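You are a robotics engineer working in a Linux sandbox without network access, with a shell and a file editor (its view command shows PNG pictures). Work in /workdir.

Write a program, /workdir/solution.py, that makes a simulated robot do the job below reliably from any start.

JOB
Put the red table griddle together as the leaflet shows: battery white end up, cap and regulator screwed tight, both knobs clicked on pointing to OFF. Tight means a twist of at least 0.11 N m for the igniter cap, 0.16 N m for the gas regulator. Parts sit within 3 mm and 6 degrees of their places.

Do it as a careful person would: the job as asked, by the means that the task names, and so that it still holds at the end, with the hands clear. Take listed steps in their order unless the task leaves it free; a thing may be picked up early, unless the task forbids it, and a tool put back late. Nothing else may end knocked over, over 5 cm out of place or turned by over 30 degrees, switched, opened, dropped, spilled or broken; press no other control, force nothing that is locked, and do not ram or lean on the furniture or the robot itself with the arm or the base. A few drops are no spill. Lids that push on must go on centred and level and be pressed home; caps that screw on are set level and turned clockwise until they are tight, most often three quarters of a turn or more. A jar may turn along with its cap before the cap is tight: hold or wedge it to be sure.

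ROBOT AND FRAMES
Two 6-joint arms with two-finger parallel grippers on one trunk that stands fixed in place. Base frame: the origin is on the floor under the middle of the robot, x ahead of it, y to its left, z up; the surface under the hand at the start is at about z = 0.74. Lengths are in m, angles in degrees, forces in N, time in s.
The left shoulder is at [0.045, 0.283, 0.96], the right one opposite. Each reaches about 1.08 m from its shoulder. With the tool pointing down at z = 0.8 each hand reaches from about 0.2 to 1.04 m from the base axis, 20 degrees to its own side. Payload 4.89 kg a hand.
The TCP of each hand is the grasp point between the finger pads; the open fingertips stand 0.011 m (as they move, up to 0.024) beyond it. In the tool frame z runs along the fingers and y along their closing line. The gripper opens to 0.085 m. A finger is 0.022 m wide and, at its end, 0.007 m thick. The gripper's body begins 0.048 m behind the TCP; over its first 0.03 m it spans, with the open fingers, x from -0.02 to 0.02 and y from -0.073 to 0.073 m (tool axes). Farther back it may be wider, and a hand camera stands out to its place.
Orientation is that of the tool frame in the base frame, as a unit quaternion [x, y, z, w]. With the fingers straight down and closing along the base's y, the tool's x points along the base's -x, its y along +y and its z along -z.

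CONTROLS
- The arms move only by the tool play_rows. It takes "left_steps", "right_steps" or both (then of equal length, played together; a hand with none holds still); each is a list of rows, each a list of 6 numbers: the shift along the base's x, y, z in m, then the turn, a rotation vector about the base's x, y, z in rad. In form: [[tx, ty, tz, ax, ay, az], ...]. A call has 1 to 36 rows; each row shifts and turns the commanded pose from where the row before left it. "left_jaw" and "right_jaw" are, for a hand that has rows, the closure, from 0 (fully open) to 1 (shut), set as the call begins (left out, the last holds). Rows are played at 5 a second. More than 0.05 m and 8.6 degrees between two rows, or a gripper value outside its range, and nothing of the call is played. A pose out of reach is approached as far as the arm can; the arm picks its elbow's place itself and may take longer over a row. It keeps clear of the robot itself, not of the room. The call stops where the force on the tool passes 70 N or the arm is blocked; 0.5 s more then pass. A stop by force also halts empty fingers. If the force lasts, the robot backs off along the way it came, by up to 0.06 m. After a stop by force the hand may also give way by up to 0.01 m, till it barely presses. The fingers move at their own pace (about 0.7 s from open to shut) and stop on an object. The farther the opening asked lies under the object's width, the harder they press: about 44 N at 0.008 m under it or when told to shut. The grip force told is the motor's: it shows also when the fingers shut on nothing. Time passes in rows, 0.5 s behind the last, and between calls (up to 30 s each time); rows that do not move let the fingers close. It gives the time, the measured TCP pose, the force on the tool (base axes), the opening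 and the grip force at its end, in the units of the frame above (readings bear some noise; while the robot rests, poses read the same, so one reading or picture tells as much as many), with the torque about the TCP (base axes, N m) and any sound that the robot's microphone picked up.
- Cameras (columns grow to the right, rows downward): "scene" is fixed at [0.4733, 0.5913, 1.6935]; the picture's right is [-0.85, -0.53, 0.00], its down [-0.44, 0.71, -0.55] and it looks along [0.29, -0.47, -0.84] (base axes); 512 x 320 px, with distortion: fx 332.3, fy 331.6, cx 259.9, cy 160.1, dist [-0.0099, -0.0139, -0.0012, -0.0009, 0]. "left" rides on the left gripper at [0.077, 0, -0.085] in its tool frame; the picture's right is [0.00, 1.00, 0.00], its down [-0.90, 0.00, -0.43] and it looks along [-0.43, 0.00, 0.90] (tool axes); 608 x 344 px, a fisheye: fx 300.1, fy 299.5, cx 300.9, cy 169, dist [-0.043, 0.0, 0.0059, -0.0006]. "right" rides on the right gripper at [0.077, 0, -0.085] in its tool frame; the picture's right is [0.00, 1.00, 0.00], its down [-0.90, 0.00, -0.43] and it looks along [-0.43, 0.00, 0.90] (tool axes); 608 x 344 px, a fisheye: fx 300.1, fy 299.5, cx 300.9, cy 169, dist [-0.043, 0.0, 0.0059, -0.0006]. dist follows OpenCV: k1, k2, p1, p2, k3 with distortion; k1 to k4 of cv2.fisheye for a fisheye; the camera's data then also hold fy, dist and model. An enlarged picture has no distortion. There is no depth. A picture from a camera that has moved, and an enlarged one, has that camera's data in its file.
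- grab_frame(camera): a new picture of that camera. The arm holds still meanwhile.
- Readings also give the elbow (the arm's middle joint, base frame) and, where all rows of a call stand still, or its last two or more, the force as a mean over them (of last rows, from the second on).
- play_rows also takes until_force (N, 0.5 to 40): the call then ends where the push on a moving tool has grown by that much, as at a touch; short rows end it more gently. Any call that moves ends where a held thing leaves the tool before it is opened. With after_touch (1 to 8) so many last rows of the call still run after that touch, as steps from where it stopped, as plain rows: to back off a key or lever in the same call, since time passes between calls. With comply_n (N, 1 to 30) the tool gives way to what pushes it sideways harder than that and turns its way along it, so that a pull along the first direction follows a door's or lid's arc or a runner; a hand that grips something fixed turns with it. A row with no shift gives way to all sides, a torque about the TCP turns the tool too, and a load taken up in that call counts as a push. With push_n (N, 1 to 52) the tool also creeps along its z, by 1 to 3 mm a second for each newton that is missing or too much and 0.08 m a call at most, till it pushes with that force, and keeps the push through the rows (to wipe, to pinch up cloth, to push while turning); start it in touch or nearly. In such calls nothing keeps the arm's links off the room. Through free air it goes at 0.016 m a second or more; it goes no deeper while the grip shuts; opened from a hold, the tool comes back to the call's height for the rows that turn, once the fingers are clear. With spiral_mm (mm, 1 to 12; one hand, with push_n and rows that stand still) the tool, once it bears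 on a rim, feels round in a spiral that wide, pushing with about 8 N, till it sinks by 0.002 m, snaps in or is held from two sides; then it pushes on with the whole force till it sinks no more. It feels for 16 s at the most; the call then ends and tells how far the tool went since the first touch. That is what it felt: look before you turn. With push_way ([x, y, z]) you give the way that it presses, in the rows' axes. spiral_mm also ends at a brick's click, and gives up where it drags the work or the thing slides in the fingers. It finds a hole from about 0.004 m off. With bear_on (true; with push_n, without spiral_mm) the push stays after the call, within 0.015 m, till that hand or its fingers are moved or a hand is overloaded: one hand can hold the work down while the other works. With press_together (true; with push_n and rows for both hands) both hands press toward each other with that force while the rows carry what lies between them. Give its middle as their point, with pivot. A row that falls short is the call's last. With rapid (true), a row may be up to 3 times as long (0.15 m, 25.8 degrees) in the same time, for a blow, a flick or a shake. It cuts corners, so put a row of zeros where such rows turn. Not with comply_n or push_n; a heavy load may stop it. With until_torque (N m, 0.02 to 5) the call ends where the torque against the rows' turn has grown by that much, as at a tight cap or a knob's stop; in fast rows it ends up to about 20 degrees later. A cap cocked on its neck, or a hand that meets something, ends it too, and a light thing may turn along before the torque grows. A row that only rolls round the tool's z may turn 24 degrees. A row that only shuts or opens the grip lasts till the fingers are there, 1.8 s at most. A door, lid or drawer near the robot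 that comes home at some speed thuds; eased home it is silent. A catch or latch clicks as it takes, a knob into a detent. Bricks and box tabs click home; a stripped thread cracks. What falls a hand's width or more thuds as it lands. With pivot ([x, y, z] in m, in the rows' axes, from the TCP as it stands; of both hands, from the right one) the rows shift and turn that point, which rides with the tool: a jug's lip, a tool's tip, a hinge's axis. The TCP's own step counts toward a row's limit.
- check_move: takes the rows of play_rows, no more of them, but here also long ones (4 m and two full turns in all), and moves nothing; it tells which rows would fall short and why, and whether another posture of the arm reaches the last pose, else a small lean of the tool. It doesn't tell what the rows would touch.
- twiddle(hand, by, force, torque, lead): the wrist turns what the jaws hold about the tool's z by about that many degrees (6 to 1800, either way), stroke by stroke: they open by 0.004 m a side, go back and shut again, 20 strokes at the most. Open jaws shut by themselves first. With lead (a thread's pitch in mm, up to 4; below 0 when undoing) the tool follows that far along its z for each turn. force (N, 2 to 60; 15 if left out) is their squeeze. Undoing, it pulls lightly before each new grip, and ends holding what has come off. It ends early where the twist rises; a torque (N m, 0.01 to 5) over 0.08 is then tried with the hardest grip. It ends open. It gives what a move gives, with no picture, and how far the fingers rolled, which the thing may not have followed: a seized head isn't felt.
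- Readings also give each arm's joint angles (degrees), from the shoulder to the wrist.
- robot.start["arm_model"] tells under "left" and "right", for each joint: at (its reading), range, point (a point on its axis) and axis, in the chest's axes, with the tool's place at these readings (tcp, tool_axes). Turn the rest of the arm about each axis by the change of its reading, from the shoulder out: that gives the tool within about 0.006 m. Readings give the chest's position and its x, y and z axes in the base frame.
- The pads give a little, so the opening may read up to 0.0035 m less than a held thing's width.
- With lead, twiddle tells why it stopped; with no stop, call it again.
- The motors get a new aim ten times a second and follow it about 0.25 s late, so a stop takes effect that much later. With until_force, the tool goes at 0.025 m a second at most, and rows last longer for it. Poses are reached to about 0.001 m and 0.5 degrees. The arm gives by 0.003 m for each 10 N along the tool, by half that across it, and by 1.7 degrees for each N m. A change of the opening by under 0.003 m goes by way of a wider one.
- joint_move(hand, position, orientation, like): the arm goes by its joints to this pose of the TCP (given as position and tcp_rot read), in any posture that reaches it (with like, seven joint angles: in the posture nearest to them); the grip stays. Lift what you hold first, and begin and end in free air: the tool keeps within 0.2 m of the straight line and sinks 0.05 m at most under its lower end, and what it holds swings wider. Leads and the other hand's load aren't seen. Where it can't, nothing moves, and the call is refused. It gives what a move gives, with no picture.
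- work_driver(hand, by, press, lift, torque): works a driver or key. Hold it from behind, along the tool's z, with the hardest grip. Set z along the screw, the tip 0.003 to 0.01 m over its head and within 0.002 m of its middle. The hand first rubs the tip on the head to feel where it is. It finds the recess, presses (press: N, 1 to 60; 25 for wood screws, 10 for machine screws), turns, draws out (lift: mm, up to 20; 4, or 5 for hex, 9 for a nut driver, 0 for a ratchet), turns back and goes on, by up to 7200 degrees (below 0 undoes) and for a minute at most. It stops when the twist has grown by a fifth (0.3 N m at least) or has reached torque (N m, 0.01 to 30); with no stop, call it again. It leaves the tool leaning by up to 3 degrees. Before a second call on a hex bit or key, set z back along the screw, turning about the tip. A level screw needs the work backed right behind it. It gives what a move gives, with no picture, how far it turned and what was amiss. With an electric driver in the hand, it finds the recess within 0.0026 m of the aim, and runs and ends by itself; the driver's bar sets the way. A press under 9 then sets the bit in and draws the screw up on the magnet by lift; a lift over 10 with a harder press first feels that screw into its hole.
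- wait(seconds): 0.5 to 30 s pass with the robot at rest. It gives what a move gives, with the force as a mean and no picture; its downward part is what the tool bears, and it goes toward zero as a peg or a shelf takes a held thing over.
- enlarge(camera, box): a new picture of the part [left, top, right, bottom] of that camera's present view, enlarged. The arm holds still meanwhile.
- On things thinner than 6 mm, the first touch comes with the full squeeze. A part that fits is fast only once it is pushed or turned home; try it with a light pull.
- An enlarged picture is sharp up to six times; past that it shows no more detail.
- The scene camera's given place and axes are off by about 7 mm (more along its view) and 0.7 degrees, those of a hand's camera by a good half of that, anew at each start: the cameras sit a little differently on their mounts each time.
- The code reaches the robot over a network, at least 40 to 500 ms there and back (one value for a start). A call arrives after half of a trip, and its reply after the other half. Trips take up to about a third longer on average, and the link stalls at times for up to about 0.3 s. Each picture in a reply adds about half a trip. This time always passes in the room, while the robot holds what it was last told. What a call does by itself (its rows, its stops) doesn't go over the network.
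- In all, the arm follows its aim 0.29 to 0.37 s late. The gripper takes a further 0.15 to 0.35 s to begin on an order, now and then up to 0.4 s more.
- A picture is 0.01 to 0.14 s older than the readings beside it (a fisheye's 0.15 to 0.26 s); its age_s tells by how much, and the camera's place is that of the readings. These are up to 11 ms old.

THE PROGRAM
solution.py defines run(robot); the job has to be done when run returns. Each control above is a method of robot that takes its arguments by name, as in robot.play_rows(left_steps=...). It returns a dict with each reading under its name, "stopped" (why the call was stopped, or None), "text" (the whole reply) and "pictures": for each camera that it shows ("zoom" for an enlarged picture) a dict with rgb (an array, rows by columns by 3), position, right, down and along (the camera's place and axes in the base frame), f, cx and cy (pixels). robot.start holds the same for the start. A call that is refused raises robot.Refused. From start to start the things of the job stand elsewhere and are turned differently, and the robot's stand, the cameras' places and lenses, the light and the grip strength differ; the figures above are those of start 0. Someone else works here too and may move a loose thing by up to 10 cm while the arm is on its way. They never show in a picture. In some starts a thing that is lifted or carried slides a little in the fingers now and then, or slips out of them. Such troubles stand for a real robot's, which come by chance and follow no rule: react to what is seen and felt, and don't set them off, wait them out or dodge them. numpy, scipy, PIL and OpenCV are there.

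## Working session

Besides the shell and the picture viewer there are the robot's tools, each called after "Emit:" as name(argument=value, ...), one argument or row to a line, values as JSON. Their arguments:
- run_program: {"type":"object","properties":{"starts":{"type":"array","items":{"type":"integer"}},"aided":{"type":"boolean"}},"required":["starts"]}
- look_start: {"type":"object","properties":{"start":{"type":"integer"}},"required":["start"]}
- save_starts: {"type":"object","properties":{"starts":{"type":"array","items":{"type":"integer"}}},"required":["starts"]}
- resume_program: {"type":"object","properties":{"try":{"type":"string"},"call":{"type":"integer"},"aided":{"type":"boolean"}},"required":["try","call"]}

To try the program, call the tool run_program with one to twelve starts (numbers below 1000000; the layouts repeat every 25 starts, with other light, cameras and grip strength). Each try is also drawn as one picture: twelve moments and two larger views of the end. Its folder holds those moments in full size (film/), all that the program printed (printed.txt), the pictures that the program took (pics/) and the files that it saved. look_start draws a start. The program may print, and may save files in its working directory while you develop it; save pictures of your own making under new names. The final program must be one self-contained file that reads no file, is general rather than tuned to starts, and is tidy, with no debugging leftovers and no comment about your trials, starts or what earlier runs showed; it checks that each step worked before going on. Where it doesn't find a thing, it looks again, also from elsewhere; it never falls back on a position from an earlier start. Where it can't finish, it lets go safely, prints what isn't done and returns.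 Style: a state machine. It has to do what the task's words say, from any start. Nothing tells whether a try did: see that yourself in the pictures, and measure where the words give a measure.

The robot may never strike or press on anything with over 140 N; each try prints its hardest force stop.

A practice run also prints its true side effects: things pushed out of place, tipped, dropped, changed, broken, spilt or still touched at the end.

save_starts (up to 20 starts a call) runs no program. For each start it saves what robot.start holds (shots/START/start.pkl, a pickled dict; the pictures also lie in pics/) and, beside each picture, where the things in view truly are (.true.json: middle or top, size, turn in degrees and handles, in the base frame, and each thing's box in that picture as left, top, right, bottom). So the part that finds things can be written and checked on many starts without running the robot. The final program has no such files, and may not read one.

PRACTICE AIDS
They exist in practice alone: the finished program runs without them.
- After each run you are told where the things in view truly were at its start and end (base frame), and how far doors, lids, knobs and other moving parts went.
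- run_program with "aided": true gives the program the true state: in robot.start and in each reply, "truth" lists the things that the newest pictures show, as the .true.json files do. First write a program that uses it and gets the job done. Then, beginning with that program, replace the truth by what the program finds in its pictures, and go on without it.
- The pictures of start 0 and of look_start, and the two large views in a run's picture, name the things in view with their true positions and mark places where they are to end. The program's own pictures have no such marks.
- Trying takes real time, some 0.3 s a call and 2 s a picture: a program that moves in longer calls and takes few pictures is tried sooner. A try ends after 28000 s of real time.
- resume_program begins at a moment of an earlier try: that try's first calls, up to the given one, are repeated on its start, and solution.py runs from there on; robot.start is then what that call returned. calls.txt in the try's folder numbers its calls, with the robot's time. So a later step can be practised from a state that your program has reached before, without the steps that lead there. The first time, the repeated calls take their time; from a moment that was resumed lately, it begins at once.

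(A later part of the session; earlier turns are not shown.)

```bash
cd /workdir/dev; cat src/e_things.py
```

```text
# ---------------------------------------------------------------- the parts and their places

ROUND = [turn(z=yaw) for yaw in range(-180, 180, 15)]
HALF_TURNS = [turn(), turn(z=180)]
NUDGES = [shift(*way) for way in grid(steps(4, 1), steps(4, 1))]
TILTS = (0, -8, 8, -15, 15, -23, 23, -32, 32, -45, 45)
ALL_TILTS = sorted({quarter + tilt for quarter in (-180, -90, 0, 90) for tilt in TILTS})


@dataclass(frozen=True, eq=False)
class Hold:
    """One way to pinch a part."""
    point: tuple        # where the part is pinched
    tool: np.ndarray    # the tool's pose in the part's frame
    frame: np.ndarray   # a turn in the part's frame that brings y onto the closing line
    width: float
    cost: float
    flat: bool          # the part is so thin that the fingertips must touch what it lies on


def pinches(points, width, depths, frames=(turn(),), tilts=TILTS, cost=0.0):
    """Holds from above in each frame, tilted about the closing line. The fingertips go a depth past a point."""
    holds = []
    for (rank, depth), tilt in itertools.product(enumerate(depths), tilts):
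        slant = np.radians(abs((tilt + 45) % 90 - 45))
        tool = DOWN @ turn(y=tilt) @ shift(z=(depth - 11 * np.sin(slant)) / np.cos(slant) - fingertip(width))
        holds += [Hold(point, shift(*point) @ frame @ tool, frame, width, cost + rank + place / 3, depth == 0)
                  for (place, point), frame in itertools.product(enumerate(points), frames)]
    return holds


def perches(depth, *feet):
    """A part in its seat, on top of it, and with one end down and the other end on top."""
    feet = [sign * np.r_[foot, 0] for foot in feet for sign in (1, -1)]
    return [turn(), shift(z=depth)] + [
        about(foot, np.r_[0, 0, 0, np.degrees(depth / 2) * np.cross(UP, foot) / (foot @ foot)]) for foot in feet]


@dataclass(frozen=True, eq=False)
class Kind:
    name: str
    shape: Shape
    holds: list = ()
    same: list = (turn(),)      # the motions that leave the thing as it is
    wobbles: list = (turn(),)   # how it may sit amiss in its seat or holder
    round: bool = False         # its outline is the same all round its z
    sheet: bool = False         # it is thin, and the fingers' camera sees it edge-on
    lean: float = 45.0          # how far the hand may lean at the seat
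    entry: float = 0.0          # how far over its seat the part may first touch
    rest: float = 0.0           # how far over its seat it comes to bear
    slop: float = 2.0           # how much higher than that it may be let go
    touch: float = 4.0          # the force that tells that it bears, in N
    spiral: tuple = ()          # the half axes of a gentle spiral, if the robot's own would turn it in the fingers
    heavy: bool = False         # it takes both hands
    clicks: bool = False        # it is fast only once it has clicked on
    lead: float = 0.0           # the pitch of its thread
    twist: float = 0.0          # the twist that it is tightened with, in N m

    def steady(self, turns):
        """Those of the turns in which the thing stays put, as poses on the spot at the origin."""
        corners = [moved(pose, self.shape.corners) for pose in turns]
        return np.reshape([shift(*-moved(pose, self.shape.centre)[:2], -points[:, 2].min()) @ pose
                           for pose, points in zip(turns, corners)
                           if np.ptp(points[:, 2]) < 4 * np.ptp(points, axis=0).min()], (-1, 4, 4))

    def rests(self, hold, upright):
        """How the thing can be put down, upright or else on its side, with the closing line of a hold level."""
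        turns = [turn(y=tilt) @ inv(hold.frame) for tilt in (-90, 0, 90, 180)]
        return self.steady([turn()] if upright else [pose for pose in turns if abs(pose[2, 2]) < 0.01])

    @cached_property
    def faces(self):
        """The different ways in which the thing can lie level."""
        turns = [turn(), turn(x=180), turn(y=90), turn(y=-90), turn(x=90), turn(x=-90)]
        return self.steady([pose for i, pose in enumerate(turns) if not any(
            np.allclose(pose[2, :3], (other @ same)[2, :3])
            for other in turns[:i] for same in (ROUND if self.round else self.same))])

    @cached_property
    def plain_holds(self):
        """The first choice of holds, from above and with a level closing line; the straightest first."""
        holds = [hold for hold in self.holds if hold.cost == 0 and hold.tool[2, 2] < -0.9 and abs(hold.tool[2, 1]) < 0.05]
        return sorted(holds, key=lambda hold: hold.tool[2, 2])


def guard_kind(name, length):
    places = (0, -25, 25, -45, 45)
    holds = (pinches([(0, y, 46) for y in places], 3, [6.5], [turn(z=90)])
             + pinches([(0, y, 26) for y in places], 52, [5], [turn(y=90) @ turn(z=90)], cost=2)
             + pinches([(0, y, 26) for y in places], 52, [0], [turn(y=90) @ turn(z=90)], [0], cost=3))
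    same = [half @ flip for half in HALF_TURNS for flip in (turn(), shift(z=52) @ DOWN)]
    wobbles = [turn(y=lean) @ perch for lean in steps(6, 1) for perch in perches(21.3, (0, length / 2))]
    return Kind(name, guard_shape(length), holds, same, wobbles, sheet=True, lean=15, entry=26, slop=9,
                touch=2.5, spiral=(4, 1.2))


BODY = Kind('body', body_shape(), pinches([(-88.5, 0, 62)], 3, [8], [turn(z=90), turn(z=-90)], [0]))
BLOCK = Kind('guard block', BLOCK_SHAPE)
HOLDER = Kind('battery holder', HOLDER_SHAPE)
BURNER = Kind('burner tube', BURNER_SHAPE,
              pinches([(0, 0, 9), (-25, 0, 9), (25, 0, 9)], 18, [6.8, 4.5],
                      [turn(x=roll) @ half for roll in [-5, 5, *range(-180, 180, 10)] for half in HALF_TURNS]),
              wobbles=perches(9, (72, 0)), entry=9.5)
BATTERY = Kind('battery', BATTERY_SHAPE,
               pinches([(0, 0, 41), (0, 0, 25)], 14, [9, 5.5], tilts=ALL_TILTS)
               + pinches([(0, 0, 25), (-7, 0, 25), (7, 0, 25)], 50, [5.5], [turn(x=90), turn(x=-90)], cost=4),
               ROUND, [turn(*lean) for lean in grid(steps(6, 1), steps(6, 1))], round=True, entry=42, rest=13)
CAP = Kind('igniter cap', CAP_SHAPE, pinches([(0, 0, 10)], 28, [6, 3], tilts=ALL_TILTS),
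           ROUND, round=True, entry=18, rest=4.5, lead=2, twist=0.22)
REGULATOR = Kind('gas regulator', REGULATOR_SHAPE, pinches([(0, 0, 28)], 36, [8, 4], tilts=ALL_TILTS),
                 ROUND, round=True, entry=12, rest=7, lead=1.5, twist=0.3)
KNOB = Kind('knob', KNOB_SHAPE, pinches([(0, 0, 10)], 36, [6.5], ROUND, ALL_TILTS),
            round=True, lean=15, entry=12, clicks=True)
LONG_GUARD, SHORT_GUARD = guard_kind('long guard', 180), guard_kind('short guard', 120)
CUP = Kind('drip cup', CUP_SHAPE,
           pinches([(0, -24.4, 34), (6, -24.4, 34)], 3, [8], [turn(x=2.5) @ half for half in HALF_TURNS])
           + pinches([(0, 0, 30), (0, 0, 20)], 51, [8], tilts=ALL_TILTS, cost=1)
           + pinches([(0, 0, 30), (0, 0, 20)], 45, [8], [turn(z=90)], ALL_TILTS, cost=1),
           HALF_TURNS, entry=13, slop=2.5)
PLATE = Kind('cooking plate', plate_shape(),
             pinches([(x, y, 29) for x in (0, -25, 25, -50, 50) for y in (136.3, -136.3)], 3.6, [8], HALF_TURNS)
             + pinches([(88.1, 0, 29)], 3.6, [8], [turn(z=90), turn(z=-90)]),
             wobbles=perches(14, (72, 0), (0, 122)), entry=19, slop=9, spiral=(2.8, 2.8), heavy=True)


class Thing:
    """A thing that lies by itself, or one that rides on a base: a holder, the body or a hand."""

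    def __init__(self, kind, seat=None, base=None, local=None):
        self.kind, self.shape, self.seat = kind, kind.shape, seat
        self.base, self.local = base, local
        self.home, self.done, self.attempts, self.rolled = None, False, 0, 0.0

    @property
    def pose(self):
        if self.base is None:
            return self.local
        return None if self.base.pose is None else self.base.pose @ self.local

    @property
    def centre(self):
        return moved(self.pose, self.shape.centre)

    @property
    def fallen(self):
        return self.pose[2, 2] < 0.999 or self.pose[2, 3] > TABLE_TOP + 4

    def put(self, pose, base=None):
        self.base, self.local = base, pose if base is None else inv(base.pose) @ pose

    def points(self):
        return moved(self.pose, self.shape.hull)


def leaflet(holder, block):
    """The parts in the leaflet's order, each with its seat on the body."""
    return [
        Thing(BURNER, shift(0, 60, 33.7)),
        Thing(BURNER, shift(0, -60, 33.7)),
        Thing(BATTERY, shift(-133, 110, 16), holder, shift(z=6)),
        Thing(CAP, shift(-133, 110, 48)),
        Thing(REGULATOR, shift(-133, -110, 50)),
        Thing(KNOB, shift(-133, 43, 48)),
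        Thing(KNOB, shift(-133, -43, 48)),
        Thing(LONG_GUARD, shift(95.7, 35, 34), block, shift(40, 0, 6)),
        Thing(SHORT_GUARD, shift(0, -145.7, 34) @ turn(z=90), block, shift(0, 0, 6)),
        Thing(SHORT_GUARD, shift(0, 145.7, 34) @ turn(z=90), block, shift(-40, 0, 6)),
        Thing(CUP, shift(118, -102.1, 25)),
        Thing(PLATE, shift(z=68))]


# ---------------------------------------------------------------- where things are

def cells(points, size):
    return np.round(points[:, :2] / size) @ [1, 1000]


def squared(kind, pose):
    """The same place of a round thing, spun so that its y is level."""
    return pose @ turn(z=np.degrees(np.arctan2(pose[2, 1], pose[2, 0]))) if kind.round else pose


def pointed(kind, pose, views):
    """A knob's pose turned to where its pointer is seen; any other pose as it is."""
    turns = [turned for view in views if kind is KNOB and (turned := pointer_turn(view, pose)) is not None]
    return pose @ turn(z=np.median(turns)) if turns else pose


def credible(merit, pose, expected):
    """A poor match counts only right where the thing was expected."""
    return merit > (FAINT if norm((pose - expected)[:3, 3]) < 3 else LIKELY)


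def misfit(kind, pose, seat):
    """How far a part is from its seat, in mm and in degrees."""
    apart = norm(moved(pose, kind.shape.centre) - moved(seat, kind.shape.centre))
    if kind.same is ROUND:
        return apart, angle(pose[:3, 2], seat[:3, 2])
    return apart, min(norm(rotvec(inv(seat @ same) @ pose)) for same in kind.same)


class World:
    """Where the things are, as far as the pictures have shown. The views of a list are all of one hand."""

    def __init__(self):
        self.body, self.block, self.holder = Thing(BODY), Thing(BLOCK), Thing(HOLDER)
        self.parts = leaflet(self.holder, self.block)
        self.plate, self.things = self.parts[-1], [self.body, self.block, self.holder] + self.parts
        self.table, self.clutter = np.zeros((0, 2), np.float32), np.zeros((0, 3))
        self.surveyed = False

    def riders(self, base):
        return [thing for thing in self.parts if thing.base is base]

    def known(self, *but):
        return [thing for thing in self.things if thing.pose is not None and thing not in but]

    def loose(self):
        """What lies by itself, the things that are easiest to tell first."""
        order = [BODY, PLATE, BLOCK, HOLDER, CAP, BATTERY, BURNER, KNOB, REGULATOR, CUP, LONG_GUARD, SHORT_GUARD]
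        return sorted((thing for thing in self.things if thing.base is None), key=lambda thing: order.index(thing.kind))

    def seat(self, part):
        return self.body.pose @ part.seat

    def slots(self, thing):
        """The places on the holders and the body into which a thing fits, and which no other takes."""
        places = [(self.body, part.seat) for part in self.parts if part.kind is thing.kind] + [
            (part.base, part.local) for part in leaflet(self.holder, self.block) if part.kind is thing.kind and part.base]
        poses = [base.pose @ local for base, local in places if base.pose is not None]
        return [pose for pose in poses if all(norm((other.pose - pose)[:3, 3]) > 10 for other in self.known(thing)
                                              if other.kind is thing.kind)]

    def slotted(self, thing, middles):
        """Whether a thing with its middle at each of these points is about in a slot."""
        slots = np.reshape([moved(slot, thing.shape.centre) for slot in self.slots(thing)], (-1, 3))
        return (norm(middles[:, None] - slots, axis=2) < 8).any(1)

    def sort_twins(self, part):
        """If a like part that is still to do lies at the part's seat, the two change names."""
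        for twin in self.known(part):
            if twin.kind is part.kind and not twin.done and misfit(part.kind, twin.pose, self.seat(part))[0] < 25:
                (part.base, part.local), (twin.base, twin.local) = (twin.base, twin.local), (part.base, part.local)

    def push(self, sled, way):
        """Shifts a thing along the table, with what has fallen onto it."""
        load = [thing for thing in self.known(sled) if thing.base is None and thing.shape.lowest(thing.pose) > TABLE_TOP + 8
                and clearance(sled.shape, sled.pose, thing.shape, thing.pose) < 4]
        for thing in [sled] + load:
            thing.put(shift(*way) @ thing.pose)

    def sits(self, part, pose):
        apart, askew = misfit(part.kind, pose, self.seat(part))
        return apart < 2.8 and askew < 5.5

    def gaps(self, shape, pose, but, within):
        return [within] + [clearance(shape, pose, thing.shape, thing.pose, within) for thing in self.known(*but)]

    def gap(self, shape, pose, *but, within=8.0):
        """The least gap from a shape to the table top and the things."""
        return min(shape.lowest(pose) - TABLE_TOP, *self.gaps(shape, pose, but, within))

    def room(self, thing, pose):
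        """How far a thing that rests at a pose stays from the table's edge and the other things."""
        return min(depth_in(self.table, moved(pose, thing.shape.corners)).min(),
                   *self.gaps(thing.shape, pose, [thing, *self.riders(thing)], 20))

    def top_along(self, start, end, radius, *but):
        """The height of the highest thing within radius of a level path."""
        points = np.vstack([np.zeros((0, 3))] + [thing.points() for thing in self.known(*but)])
        way, to = (end - start)[:2], points[:, :2] - start[:2]
        off = norm(to - np.clip(to @ way / (way @ way + 1e-9), 0, 1)[:, None] * way, axis=1)
        return points[off < radius, 2].max(initial=TABLE_TOP)

    def free_spots(self, part):
        """A few places on the table with room all round, those that are roomy and near both arms first."""
        spots = grid(np.arange(640, 900, 15), np.arange(-400, 600, 15), [TABLE_TOP + 15])
        room = np.min([depth_in(self.table, spots), norm(spots[:, None] - self.clutter, axis=2).min(1, initial=120)]
                      + [thing.shape.distance(thing.pose, spots, 120) for thing in self.known(part)], 0)
        chosen = []
        for spot in spots[room > 45][np.argsort((norm(spots[:, :2] - [660, 0], axis=1) - 2.5 * room)[room > 45])]:
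            if all(norm(spot - other) > 60 for other in chosen):
                chosen.append(spot)
        return [spot[:2] for spot in chosen[:6]]

    def add_table(self, view):
        self.table = cv2.convexHull(np.vstack([self.table, np.float32(view.bare_points(True)[:, :2])]))[:, 0]

    def note_clutter(self, views):
        """With all things known, what else hides the table has no part in the job."""
        views = self.sight(views)
        bare, hidden = (np.vstack([view.bare_points(table) for view in views]) for table in (True, False))
        _, first = np.unique(cells(hidden, 15), return_index=True)
        hidden = hidden[first[~np.isin(cells(hidden[first], 15), cells(bare, 15))]]
        gaps = np.min([thing.shape.distance(thing.pose, hidden, 40) for thing in self.known()], 0)
        self.clutter, self.surveyed = hidden[gaps >= 40], True

    def on_table(self, points):
        return (depth_in(self.table, points) > 0) & ~np.isin(cells(points, 15), cells(self.clutter, 15))

    def sight(self, views, *but):
        return [view.among([(thing.shape, thing.pose, 1.0) for thing in self.known(*but)]) for view in views]

    def outlook(self, thing, views):
        """What to look for, a holder together with what it holds, and the views with all else as a backdrop."""
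        riders = [] if thing is self.body else self.riders(thing)
        solids = [solid.placed(rider.local) for rider in riders for solid in rider.shape.solids]
        return Shape(thing.shape.solids + solids, 3) if riders else thing.shape, self.sight(views, thing, *riders)

    def shows(self, views, thing):
        """Whether the views would show enough of a thing that is where it is thought to be."""
        match = Match(*self.outlook(thing, views), RESTING)
        return match.tally(thing.pose[None], 0)[1, 0, 0] > match.due

    def confirm(self, thing, views, spread=RESTING):
        """Looks for a thing right where it is thought to be, or where it may have gone amiss on what it rides on."""
        if spread is RIDING:
            match = Match(*self.outlook(thing, views), SLOTTED if thing.kind.sheet else RIDING, thing.pose[:3, :3])
            return match.near(thing.pose, 0, thing.kind.wobbles)
        match = Match(*self.outlook(thing, views), spread)
        return match.near(thing.pose, SURE, thing.kind.wobbles if thing.base else [turn()] if thing.fallen else NUDGES)

    def confirm_held(self, part, views):
        """Looks for a part in the fingers, between which it may have slid down."""
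        match = Match(*self.outlook(part, views), PINCHED, part.base.pose[:3, :3])
        pose = aligned_by_end(views[0], part.shape, part.pose) if part.kind.sheet else part.pose
        return match.near(pose, LIKELY + 0.05, [shift(*-slide * pose[2, :3]) for slide in range(15)])

    def seeds(self, kind, shape, views, tumbled):
        """Poses strewn over the places that show the shape's colours and that no known thing explains."""
        count, points = 24000 if tumbled else 9000, np.vstack([view.odd_points(shape) for view in views])
        points = points[self.on_table(points) & (tumbled | (points[:, 2] < TABLE_TOP + 1))]
        if not len(points):
            return None
        _, cell, crowd = np.unique(cells(points, shape.radius + 10), return_inverse=True, return_counts=True)
        weight = np.minimum(1, 100 / crowd[cell])
        points = points[RANDOM.choice(len(points), count, p=weight / weight.sum())]
        poses = np.array([turn(z=yaw) for yaw in range(0, 360, 2)])[RANDOM.integers(0, 180, count)]
        if tumbled:
            lots = np.array_split(poses @ RANDOM.choice(kind.faces, count), 3)
            poses = np.vstack([jiggled(shape, lot, size, TUMBLED, np.eye(3)) for lot, size in zip(lots, (0, 6, 16))])
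            points[:, 2] += RANDOM.choice([0, 0, 10, 25], count) * RANDOM.random(count)
        under = (RANDOM.choice(shape.hull, count) - shape.centre) * np.sqrt(RANDOM.random((count, 1)))
        poses = centred(shape, poses[:, :3, :3], points - (poses[:, :3, :3] @ under[..., None])[..., 0])
        poses[:, 2, 3] += points[:, 2] - shape.lowest(poses)
        return poses

    def hunt(self, thing, views, tumbled):
        """Looks for a thing, upright on the table or lying anyhow: all over the views, or round its pose if it has one."""
        shape, views = self.outlook(thing, views)
        views = [view.for_hunting(self.on_table) for view in views]
        if thing.pose is None:
            seeds, count = self.seeds(thing.kind, shape, views, tumbled), 80 if tumbled else 40
        else:
            seeds, count = jiggled(shape, np.repeat(thing.pose[None], 2000, 0), 5, TUMBLED, np.eye(3)), 15
        if seeds is None:
            return 0.0, None
        match = Match(shape, views, TUMBLED if tumbled else RESTING)
        finds = match.search(seeds, max(5, shape.radius / 6), count, partial(self.vacant, thing))
        if tumbled:
            finds += self.level_finds(thing, best_of(finds)[1], views)
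        return best_of((merit * self.possible(thing, pose), pose) for merit, pose in finds)

    def vacant(self, thing, poses):
        """Whether the middle of a thing at each pose is over the table and clear of the known things."""
        middles, inner = poses[:, :3] @ np.r_[thing.shape.centre, 1], np.ptp(thing.shape.corners, axis=0).min() / 2
        vacant = self.on_table(middles)
        for other in self.known(thing, *self.riders(thing)):
            least = 5 if other.shape.colours == thing.shape.colours else min(inner, 9) - 4
            vacant &= other.shape.distance(other.pose, middles, 6) > least
        return vacant | self.slotted(thing, middles)

    def possible(self, thing, pose):
        """Whether a thing at a pose is borne by something and not inside anything."""
        borne = abs(self.gap(thing.shape, pose, thing, *self.riders(thing))) < 6
        return self.slotted(thing, moved(pose, [thing.shape.centre]))[0] or borne and self.vacant(thing, pose[None])[0]

    def level_under(self, point, *but):
        """The height of what lies straight under a point."""
        depths = [thing.shape.cast(thing.pose, point, -UP[None])[0][0] for thing in self.known(*but)]
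        return max([TABLE_TOP] + [point[2] - depth for depth in depths])

    def level_finds(self, thing, near, views):
        """Finds near a pose in which the thing lies level on what is under it; they count a little more."""
        shape, match, finds = thing.shape, Match(thing.shape, views, RESTING), []
        centre = moved(near, shape.centre)
        for face in thing.kind.faces:
            seeds = centred(shape, np.array([(turn(z=yaw) @ face)[:3, :3] for yaw in range(0, 360, 5)]), centre)
            pose = raised(seeds[match.merits(seeds, 4).argmax()], 10)
            for _ in range(4):
                pose = raised(pose, -self.gap(shape, pose, thing, within=20))
            levels = [shape.lowest(pose), self.level_under(centre + 5 * UP, thing)]
            for level in levels[int(np.ptp(levels) < 1.5):]:
                seeds[:, 2, 3] += level - shape.lowest(seeds)
                tried = jiggled(shape, np.repeat(seeds, 15, 0), 4, RESTING, np.eye(3))
                finds += [(merit + 0.03, pose) for merit, pose in match.search(tried, 4, 8)]
        return finds

    def place(self, thing, pose):
        """Takes a find. Where something else has moved a thing, its home goes with it."""
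        if thing.home is None:
            thing.home = pose
        elif thing.pose is not None and norm((pose - thing.pose)[:3, 3]) > 15:
            thing.home = pose @ inv(thing.pose) @ thing.home
        thing.put(squared(thing.kind, pose) if thing.kind.same is ROUND else pose)

    def seek(self, thing, groups):
        """The best find of a thing whose place is unknown. A part that was seen before may have fallen."""
        fallen, best = self.surveyed and thing.seat is not None, (0.0, None)
        if len(thing.kind.steady([turn()])):
            best = best_of(self.hunt(thing, views, False) for views in groups)
        for slot in self.slots(thing) * fallen:
            best = best_of([best] + [Match(*self.outlook(thing, views), RIDING).judge(slot) for views in groups])
        for enough in (0.93, SURE, SURE - 0.07) * fallen:
            if best[0] < enough:
                best = best_of([best] + [self.hunt(thing, views, True) for views in groups])
        return best

    def review(self, groups, least):
        """Forgets the loose things that are not where they were, and seeks all unknown ones; gives those still needed."""
        for thing in self.loose():
            showing = [views for views in groups if thing.pose is not None and self.shows(views, thing)]
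            if showing:
                anew = partial(self.hunt, tumbled=True) if thing.fallen else self.confirm
                merit, pose = best_of(anew(thing, views) for views in showing)
                if merit > LIKELY or not thing.fallen and credible(merit, pose, thing.pose):
                    self.place(thing, pose)
                elif thing is not self.body or self.plate.pose is not None:     # a lost plate may lie on the body
                    thing.put(None)
        for thing in self.loose():
            if thing.pose is None:
                merit, pose = self.seek(thing, groups)
                if merit > least:
                    self.place(thing, pose)
        return [thing for thing in self.loose()
                if thing.pose is None and (thing not in (self.block, self.holder) or self.riders(thing))]
```

```bash
cd /workdir/dev; sed -n 1,300p src/g_job.py
```

```text
# ---------------------------------------------------------------- the job

# Where the hands look from, as (side, x, y, heading): the first round always, the others while something is missing.
SURVEY_ROUNDS = [
    [('right', 840, -240, 0), ('right', 700, -220, 0), ('left', 840, 400, 0), ('left', 700, 420, 0), ('left', 720, 100, 0)],
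    [('left', 850, 100, 0), ('left', 800, 280, 70), ('left', 800, 500, -70),
     ('right', 800, -100, -70), ('right', 820, -280, 70), ('right', 720, 20, 0)],
    [('right', 680, -300, -90), ('right', 680, -60, 90), ('left', 680, 180, -90), ('left', 680, 580, 90),
     ('left', 880, 580, 0)]]

State = enum.Enum('State', 'CALIBRATE SURVEY CHOOSE OVERVIEW APPROACH GRASP JOIN SLIDE CARRY AIM HAND_OVER SEAT '
                           'CLICK RETRY RELEASE SCREW UNSCREW CHECK INSPECT RECOVER LOOK_AROUND PARK DONE')


class Job:
    """The state machine. Each state is a method that returns the next state or raises Trouble."""

    def __init__(self, robot):
        self.robot, self.world, self.sounds = robot, World(), []
        self.hands = {side: Hand(robot, side, self.sounds) for side in ('left', 'right')}
        self.hand = self.hands['right']
        self.helper = None      # the other hand, while it holds the part too
        self.part = None        # what is to be gripped
        self.sled = None        # what is to be slid along the table by that grip, if anything
        self.way = None         # how far that is to slide
        self.plan = None
        self.taken_from = None  # where the part lay
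        self.focus = None       # where to look first after a trouble
        self.gazed = None       # the place that was looked at closely since anything was last moved
        self.looks = self.tries = self.troubles = 0

    def run(self, state=State.CALIBRATE):
        while state is not State.DONE:
            try:
                state = getattr(self, state.name.lower())()
            except Exception as trouble:    # whatever it was, the hands let go safely and look anew
                print(f'{state.name}: {trouble}')
                self.troubles += 1
                state = State.DONE if state is State.PARK else State.PARK if self.troubles > 20 else State.RECOVER
        left = [part.kind.name for part in self.world.parts if not part.done]
        print('Not done: ' + ', '.join(left) if left else 'The griddle is put together.')

    # ---- moving about

    def use(self, hand):
        """Clears the other hand away."""
        if hand is not self.hand:
            self.travel(self.hand.home)
            self.hand = hand

    def travel(self, target, opening=None):
        """Takes the hand, with what it holds, over all that is in the way."""
        hand, held = self.hand, self.world.riders(self.hand)
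        start = hand.pose
        points = np.vstack([hand_shape(round(width)).hull for width in (hand.opening, opening or hand.opening)]
                           + [moved(part.local, part.shape.hull) for part in held])
        points = np.vstack([points @ between(start, target, share)[:3, :3].T for share in (0, 0.33, 0.67, 1)])
        hang = -points[:, 2].min()
        radius = norm(points[points[:, 2] < 55 - hang, :2], axis=1).max()
        top = self.world.top_along(start[:3, 3], target[:3, 3], radius + 15, *held)
        height = hang + (top + 12 if held else max(top + 20, TABLE_TOP + 80))
        path = [hand.drawn_in(raised(pose, height - pose[2, 3])) for pose in (start, target) if pose[2, 3] < height - 3]
        if not held or target[2, 3] >= height - 3:
            path.append(target)
        hand.go(*path, step=25 if held else 45, opening=opening)

    def back_off(self):
        """Opens the fingers a little and rises clear of the table's things."""
        hand = self.hand
        hand.set_jaws(hand.opening + 10)
        hand.go(hand.drawn_in(withdrawn(hand.pose, max(25, TABLE_TOP + 130 - hand.pose[2, 3]))), step=15)

    def dismiss(self):
        """The helping hand, if there is one, lets go and clears away."""
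        if self.helper:
            hand, self.hand, self.helper = self.hand, self.helper, None
            hand.partner = self.hand.partner = None
            try:
                self.back_off()
                self.travel(self.hand.home)
            finally:
                self.hand = hand

    def feel_hold(self):
        if not self.hand.holds(self.plan.pick.hold.width):
            raise Trouble(f'the {self.part.kind.name} is not in the fingers as it should be')

    # ---- finding things

    def calibrate(self):
        for hand in self.hands.values():
            hand.set_jaws(51)
            for offset in (0, 60, 120):
                mount = camera_mount(hand.picture(NEAR_BOX), hand.opening)
                if mount is not None:
                    hand.mount = mount
                    break
                hand.go(shift(80 + offset, -160 * hand.sign) @ hand.home)
            else:
                print(f'The {hand.side} camera does not make out its fingers.')
                return State.PARK
        return State.SURVEY

    def survey(self):
        """Finds everything that lies on the table."""
        world, views = self.world, {side: [] for side in self.hands}
        for viewpoints, least in zip(SURVEY_ROUNDS, (0.76, 0.7, LIKELY)):
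            for side, x, y, yaw in viewpoints:
                self.use(self.hands[side])
                self.travel(shift(x, y, TABLE_TOP + 270) @ turn(z=yaw) @ DOWN, 85)
                views[side].append(self.hand.look())
                world.add_table(views[side][-1])
            missing = world.review(views.values(), least)
            if not missing:
                if not world.surveyed:
                    world.note_clutter(views['left'] + views['right'])
                return State.CHOOSE
        print('Not found: ' + ', '.join(thing.kind.name for thing in missing))
        return State.PARK

    def gaze_at(self, point):
        """Views of a place on the table from up to three sides."""
        self.gazed = point = np.r_[point[:2], TABLE_TOP]
        yaws = np.array([100, 0, -100]) * (1 if heading(self.hand.pose) > 0 else -1) + (0, 25, -25)[self.troubles % 3]
        poses = {hand: [pose for yaw in yaws if (pose := hand.gaze(point, yaw)) is not None]
                 for hand in self.hands.values()}
        self.use(max(poses, key=lambda hand: (len(poses[hand]), hand.sign * (point[1] - 40) + 200 * (hand is self.hand))))
        views = []
        for pose in poses[self.hand]:
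            self.travel(pose, 85)
            views.append(self.hand.look())
        return views

    def look_around(self):
        """Looks closely where something has gone wrong."""
        views = self.gaze_at(self.focus)
        return State.CHOOSE if views and not self.world.review([views], 0.7) else State.SURVEY

    def refind(self, thing, views):
        """Measures a thing anew, after the one that it rides on."""
        base = thing.base
        if base:
            self.refind(base, views)
        merit, pose = self.world.confirm(thing, views, RIDING if base else RESTING)
        if not credible(merit, pose, thing.pose):
            self.focus = thing.centre
            if base:
                thing.put(None)
            raise Trouble(f'the {thing.kind.name} is not where it was')
        pose = pointed(thing.kind, pose, views)
        if base is None:
            self.world.place(thing, pose)
        elif not thing.kind.sheet:      # a sheet that leans in its slot is set upright by the pads
            thing.put(pose, base)

    # ---- deciding

    def pull_needed(self, sled, parts, place):
        """How far a thing has to come along its own axis till the parts' places on it are handy."""
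        hands = [self.hands['left' if part.pose[1, 3] > 40 else 'right'] for part in parts]
        for pull in range(0, 130, 5):
            if all(handy(hand, part.kind, sled.pose @ shift(-pull) @ place(part)) for hand, part in zip(hands, parts)):
                return pull and pull + 5
        return 0

    def free_slide(self, sled, way):
        """As much of the way as a thing can slide without meeting another or the table's edge."""
        free, least = np.zeros(3), min(3, self.world.room(sled, sled.pose) - 0.5)
        for share in np.linspace(0, 1, int(norm(way) / 8) + 2)[1:]:
            if self.world.room(sled, shift(*share * way) @ sled.pose) < least:
                break
            free = share * way
        return free

    def slides(self, todo):
        """The slides that are due before the next part, each as (what slides, what is gripped, the way)."""
        body, block, guards = self.world.body, self.world.block, self.world.riders(self.world.block)
        pulls = [self.pull_needed(body, [part], lambda part: shift(10) @ part.seat) for part in todo]
        if pulls[0]:
            yield body, body, -(max(pulls) + 4) * body.pose[:3, 0]
        if todo[0] in guards:
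            back = (block.home - block.pose)[:3, 3] * [1, 1, 0]
            if len(guards) == 1 and norm(back) > 25:
                yield block, guards[0], back
            elif len(guards) > 1:
                yield block, guards[-1], -self.pull_needed(block, guards[:1], attrgetter('local')) * block.pose[:3, 0]

    def choose(self):
        """Takes the next part, or first slides the body or the guard block to where the arms reach it."""
        world = self.world
        for part in world.parts:
            if part.kind.clicks and 'pop' in self.sounds:
                part.done = False
        self.sounds.clear()
        todo = [part for part in world.parts if not part.done]
        if not todo or todo[0].attempts >= 14:
            return State.PARK
        part = todo[0]
        part.attempts += 1
        world.sort_twins(part)
        self.part, self.sled, self.looks, self.tries = part, None, 0, 0
        if part.base is world.body and part.kind.lead:
            return State.SCREW
        if not part.kind.clicks and not part.kind.lead and world.sits(part, part.pose):
            part.put(world.seat(part), world.body)
            return State.INSPECT
        if part.base is None and part.fallen and (self.gazed is None or norm((part.centre - self.gazed)[:2]) > 50):
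            self.focus = part.centre
            return State.LOOK_AROUND
        for sled, handle, whole in self.slides(todo) if part.attempts < 5 else ():
            for way in np.outer((1, 0.75, 0.5), self.free_slide(sled, whole)):
                if norm(way) > 6 and self.slide_plan(handle, way):
                    self.part, self.sled, self.way = handle, sled, way
                    return State.APPROACH
        return State.OVERVIEW if part.kind.heavy else State.APPROACH

    def body_views(self, ahead):
        """The left hand's views from high over the body, so far ahead of its middle."""
        self.use(self.hands['left'])
        views = []
        for y in (-70, 70):
            self.travel(self.hand.drawn_in(self.world.body.pose @ shift(ahead, y, 240) @ DOWN), 85)
            views.append(self.hand.look())
        return views

    def overview(self):
        """Before the plate covers them, measures the body and looks whether the parts that lie loose in it are there."""
        world, views = self.world, self.body_views(0)
        self.refind(world.body, views)
        for part in world.riders(world.body):
            if not part.kind.clicks and not part.kind.lead and world.shows(views, part):
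                merit, pose = world.confirm(part, views, RIDING)
                part.done = merit > FAINT and world.sits(part, pose)
        return State.APPROACH if all(part.done for part in world.parts[:-1]) else State.CHOOSE

    # ---- taking a part

    def planner(self, part, lift=True):
        return Planner(self.world, list(self.hands.values()), part, part.pose, lift)

    def slide_plan(self, handle, way):
        goals = shift(*way) @ handle.pose @ np.array(handle.kind.same)
        return self.planner(handle, lift=False).move(Purpose.SLIDE, lambda hold: goals, handle.kind.lean)

    def make_room(self):
        """Chooses the shortest slide of the plate or the body after which there is a way to take the part."""
        world, part = self.world, self.part
        sleds = [sled for sled in (world.plate, world.body) if sled.base is None and not sled.fallen
                 and (sled is part or clearance(sled.shape, sled.pose, part.shape, part.pose, 60) < 60)]
        for length, sled, yaw in itertools.product((25, 50, 90), sleds, range(0, 360, 45)):
            way = moved(turn(z=yaw), (length, 0, 0))
            if norm(self.free_slide(sled, way) - way) < 1 and self.slide_plan(sled, way):
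                world.push(sled, way)
                helps = self.planner(part).any_way()
                world.push(sled, -way)
                if helps:
                    self.part, self.sled, self.way, self.looks = sled, sled, way, 0
                    return True
        return False

    def hover(self):
        tool = self.plan.pick.tool
        return withdrawn(tool, max(self.part.points()[:, 2].max() + 35, TABLE_TOP + 80) + 26 - tool[2, 3])

    def look_from_above(self, *heights):
        views = []
        for height in heights:
            self.travel(self.hand.drawn_in(raised(self.hover(), height)), 60)
            views.append(self.hand.look())
        self.looks += 1
        self.refind(self.part, views)

    def approach(self):
        """Hovers over the part and looks at it, until the plan made from that look starts right there."""
        part, self.focus = self.part, self.part.centre
        self.plan = self.slide_plan(part, self.way) if self.sled else self.planner(part).any_way()
        if self.plan is None and not self.sled and self.make_room():
            return State.APPROACH
        if self.plan is None or self.looks > 4:
            raise Trouble(f'no way to take the {part.kind.name}')
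        self.use(self.plan.pick.hand)
        hover, here = self.hover(), self.hand.pose
        if self.looks and norm((hover - here)[:3, 3]) < 30 and norm(rotvec(hover @ inv(here))) < 35:
            return State.GRASP
        self.look_from_above(0)
        return State.APPROACH

    def grasp(self):
        """Comes down round the part, makes sure that it is still there, and shuts the fingers."""
        hand, part, pick = self.hand, self.part, self.plan.pick
        tool = withdrawn(pick.tool, 3 * pick.hold.flat)
        hand.go(hand.drawn_in(withdrawn(tool, hand.pose[2, 3] - tool[2, 3])), opening=pick.hold.width + pick.spare)
        if not hand.move(tool, step=5, until_force=6) and hand.pose[2, 3] > tool[2, 3] + 3:
            raise Trouble(f'the fingers met something on their way to the {part.kind.name}')
        merit, pose = self.world.confirm(part, [hand.look()], RIDING if part.base else RESTING)
        unseen = merit < (FAINT / 2 if self.sled else FAINT) and part.attempts < 4
        if unseen or merit > LIKELY and norm((pose - part.pose)[:2, 3]) > 7:
            raise Trouble(f'the {part.kind.name} is not between the fingers')
```

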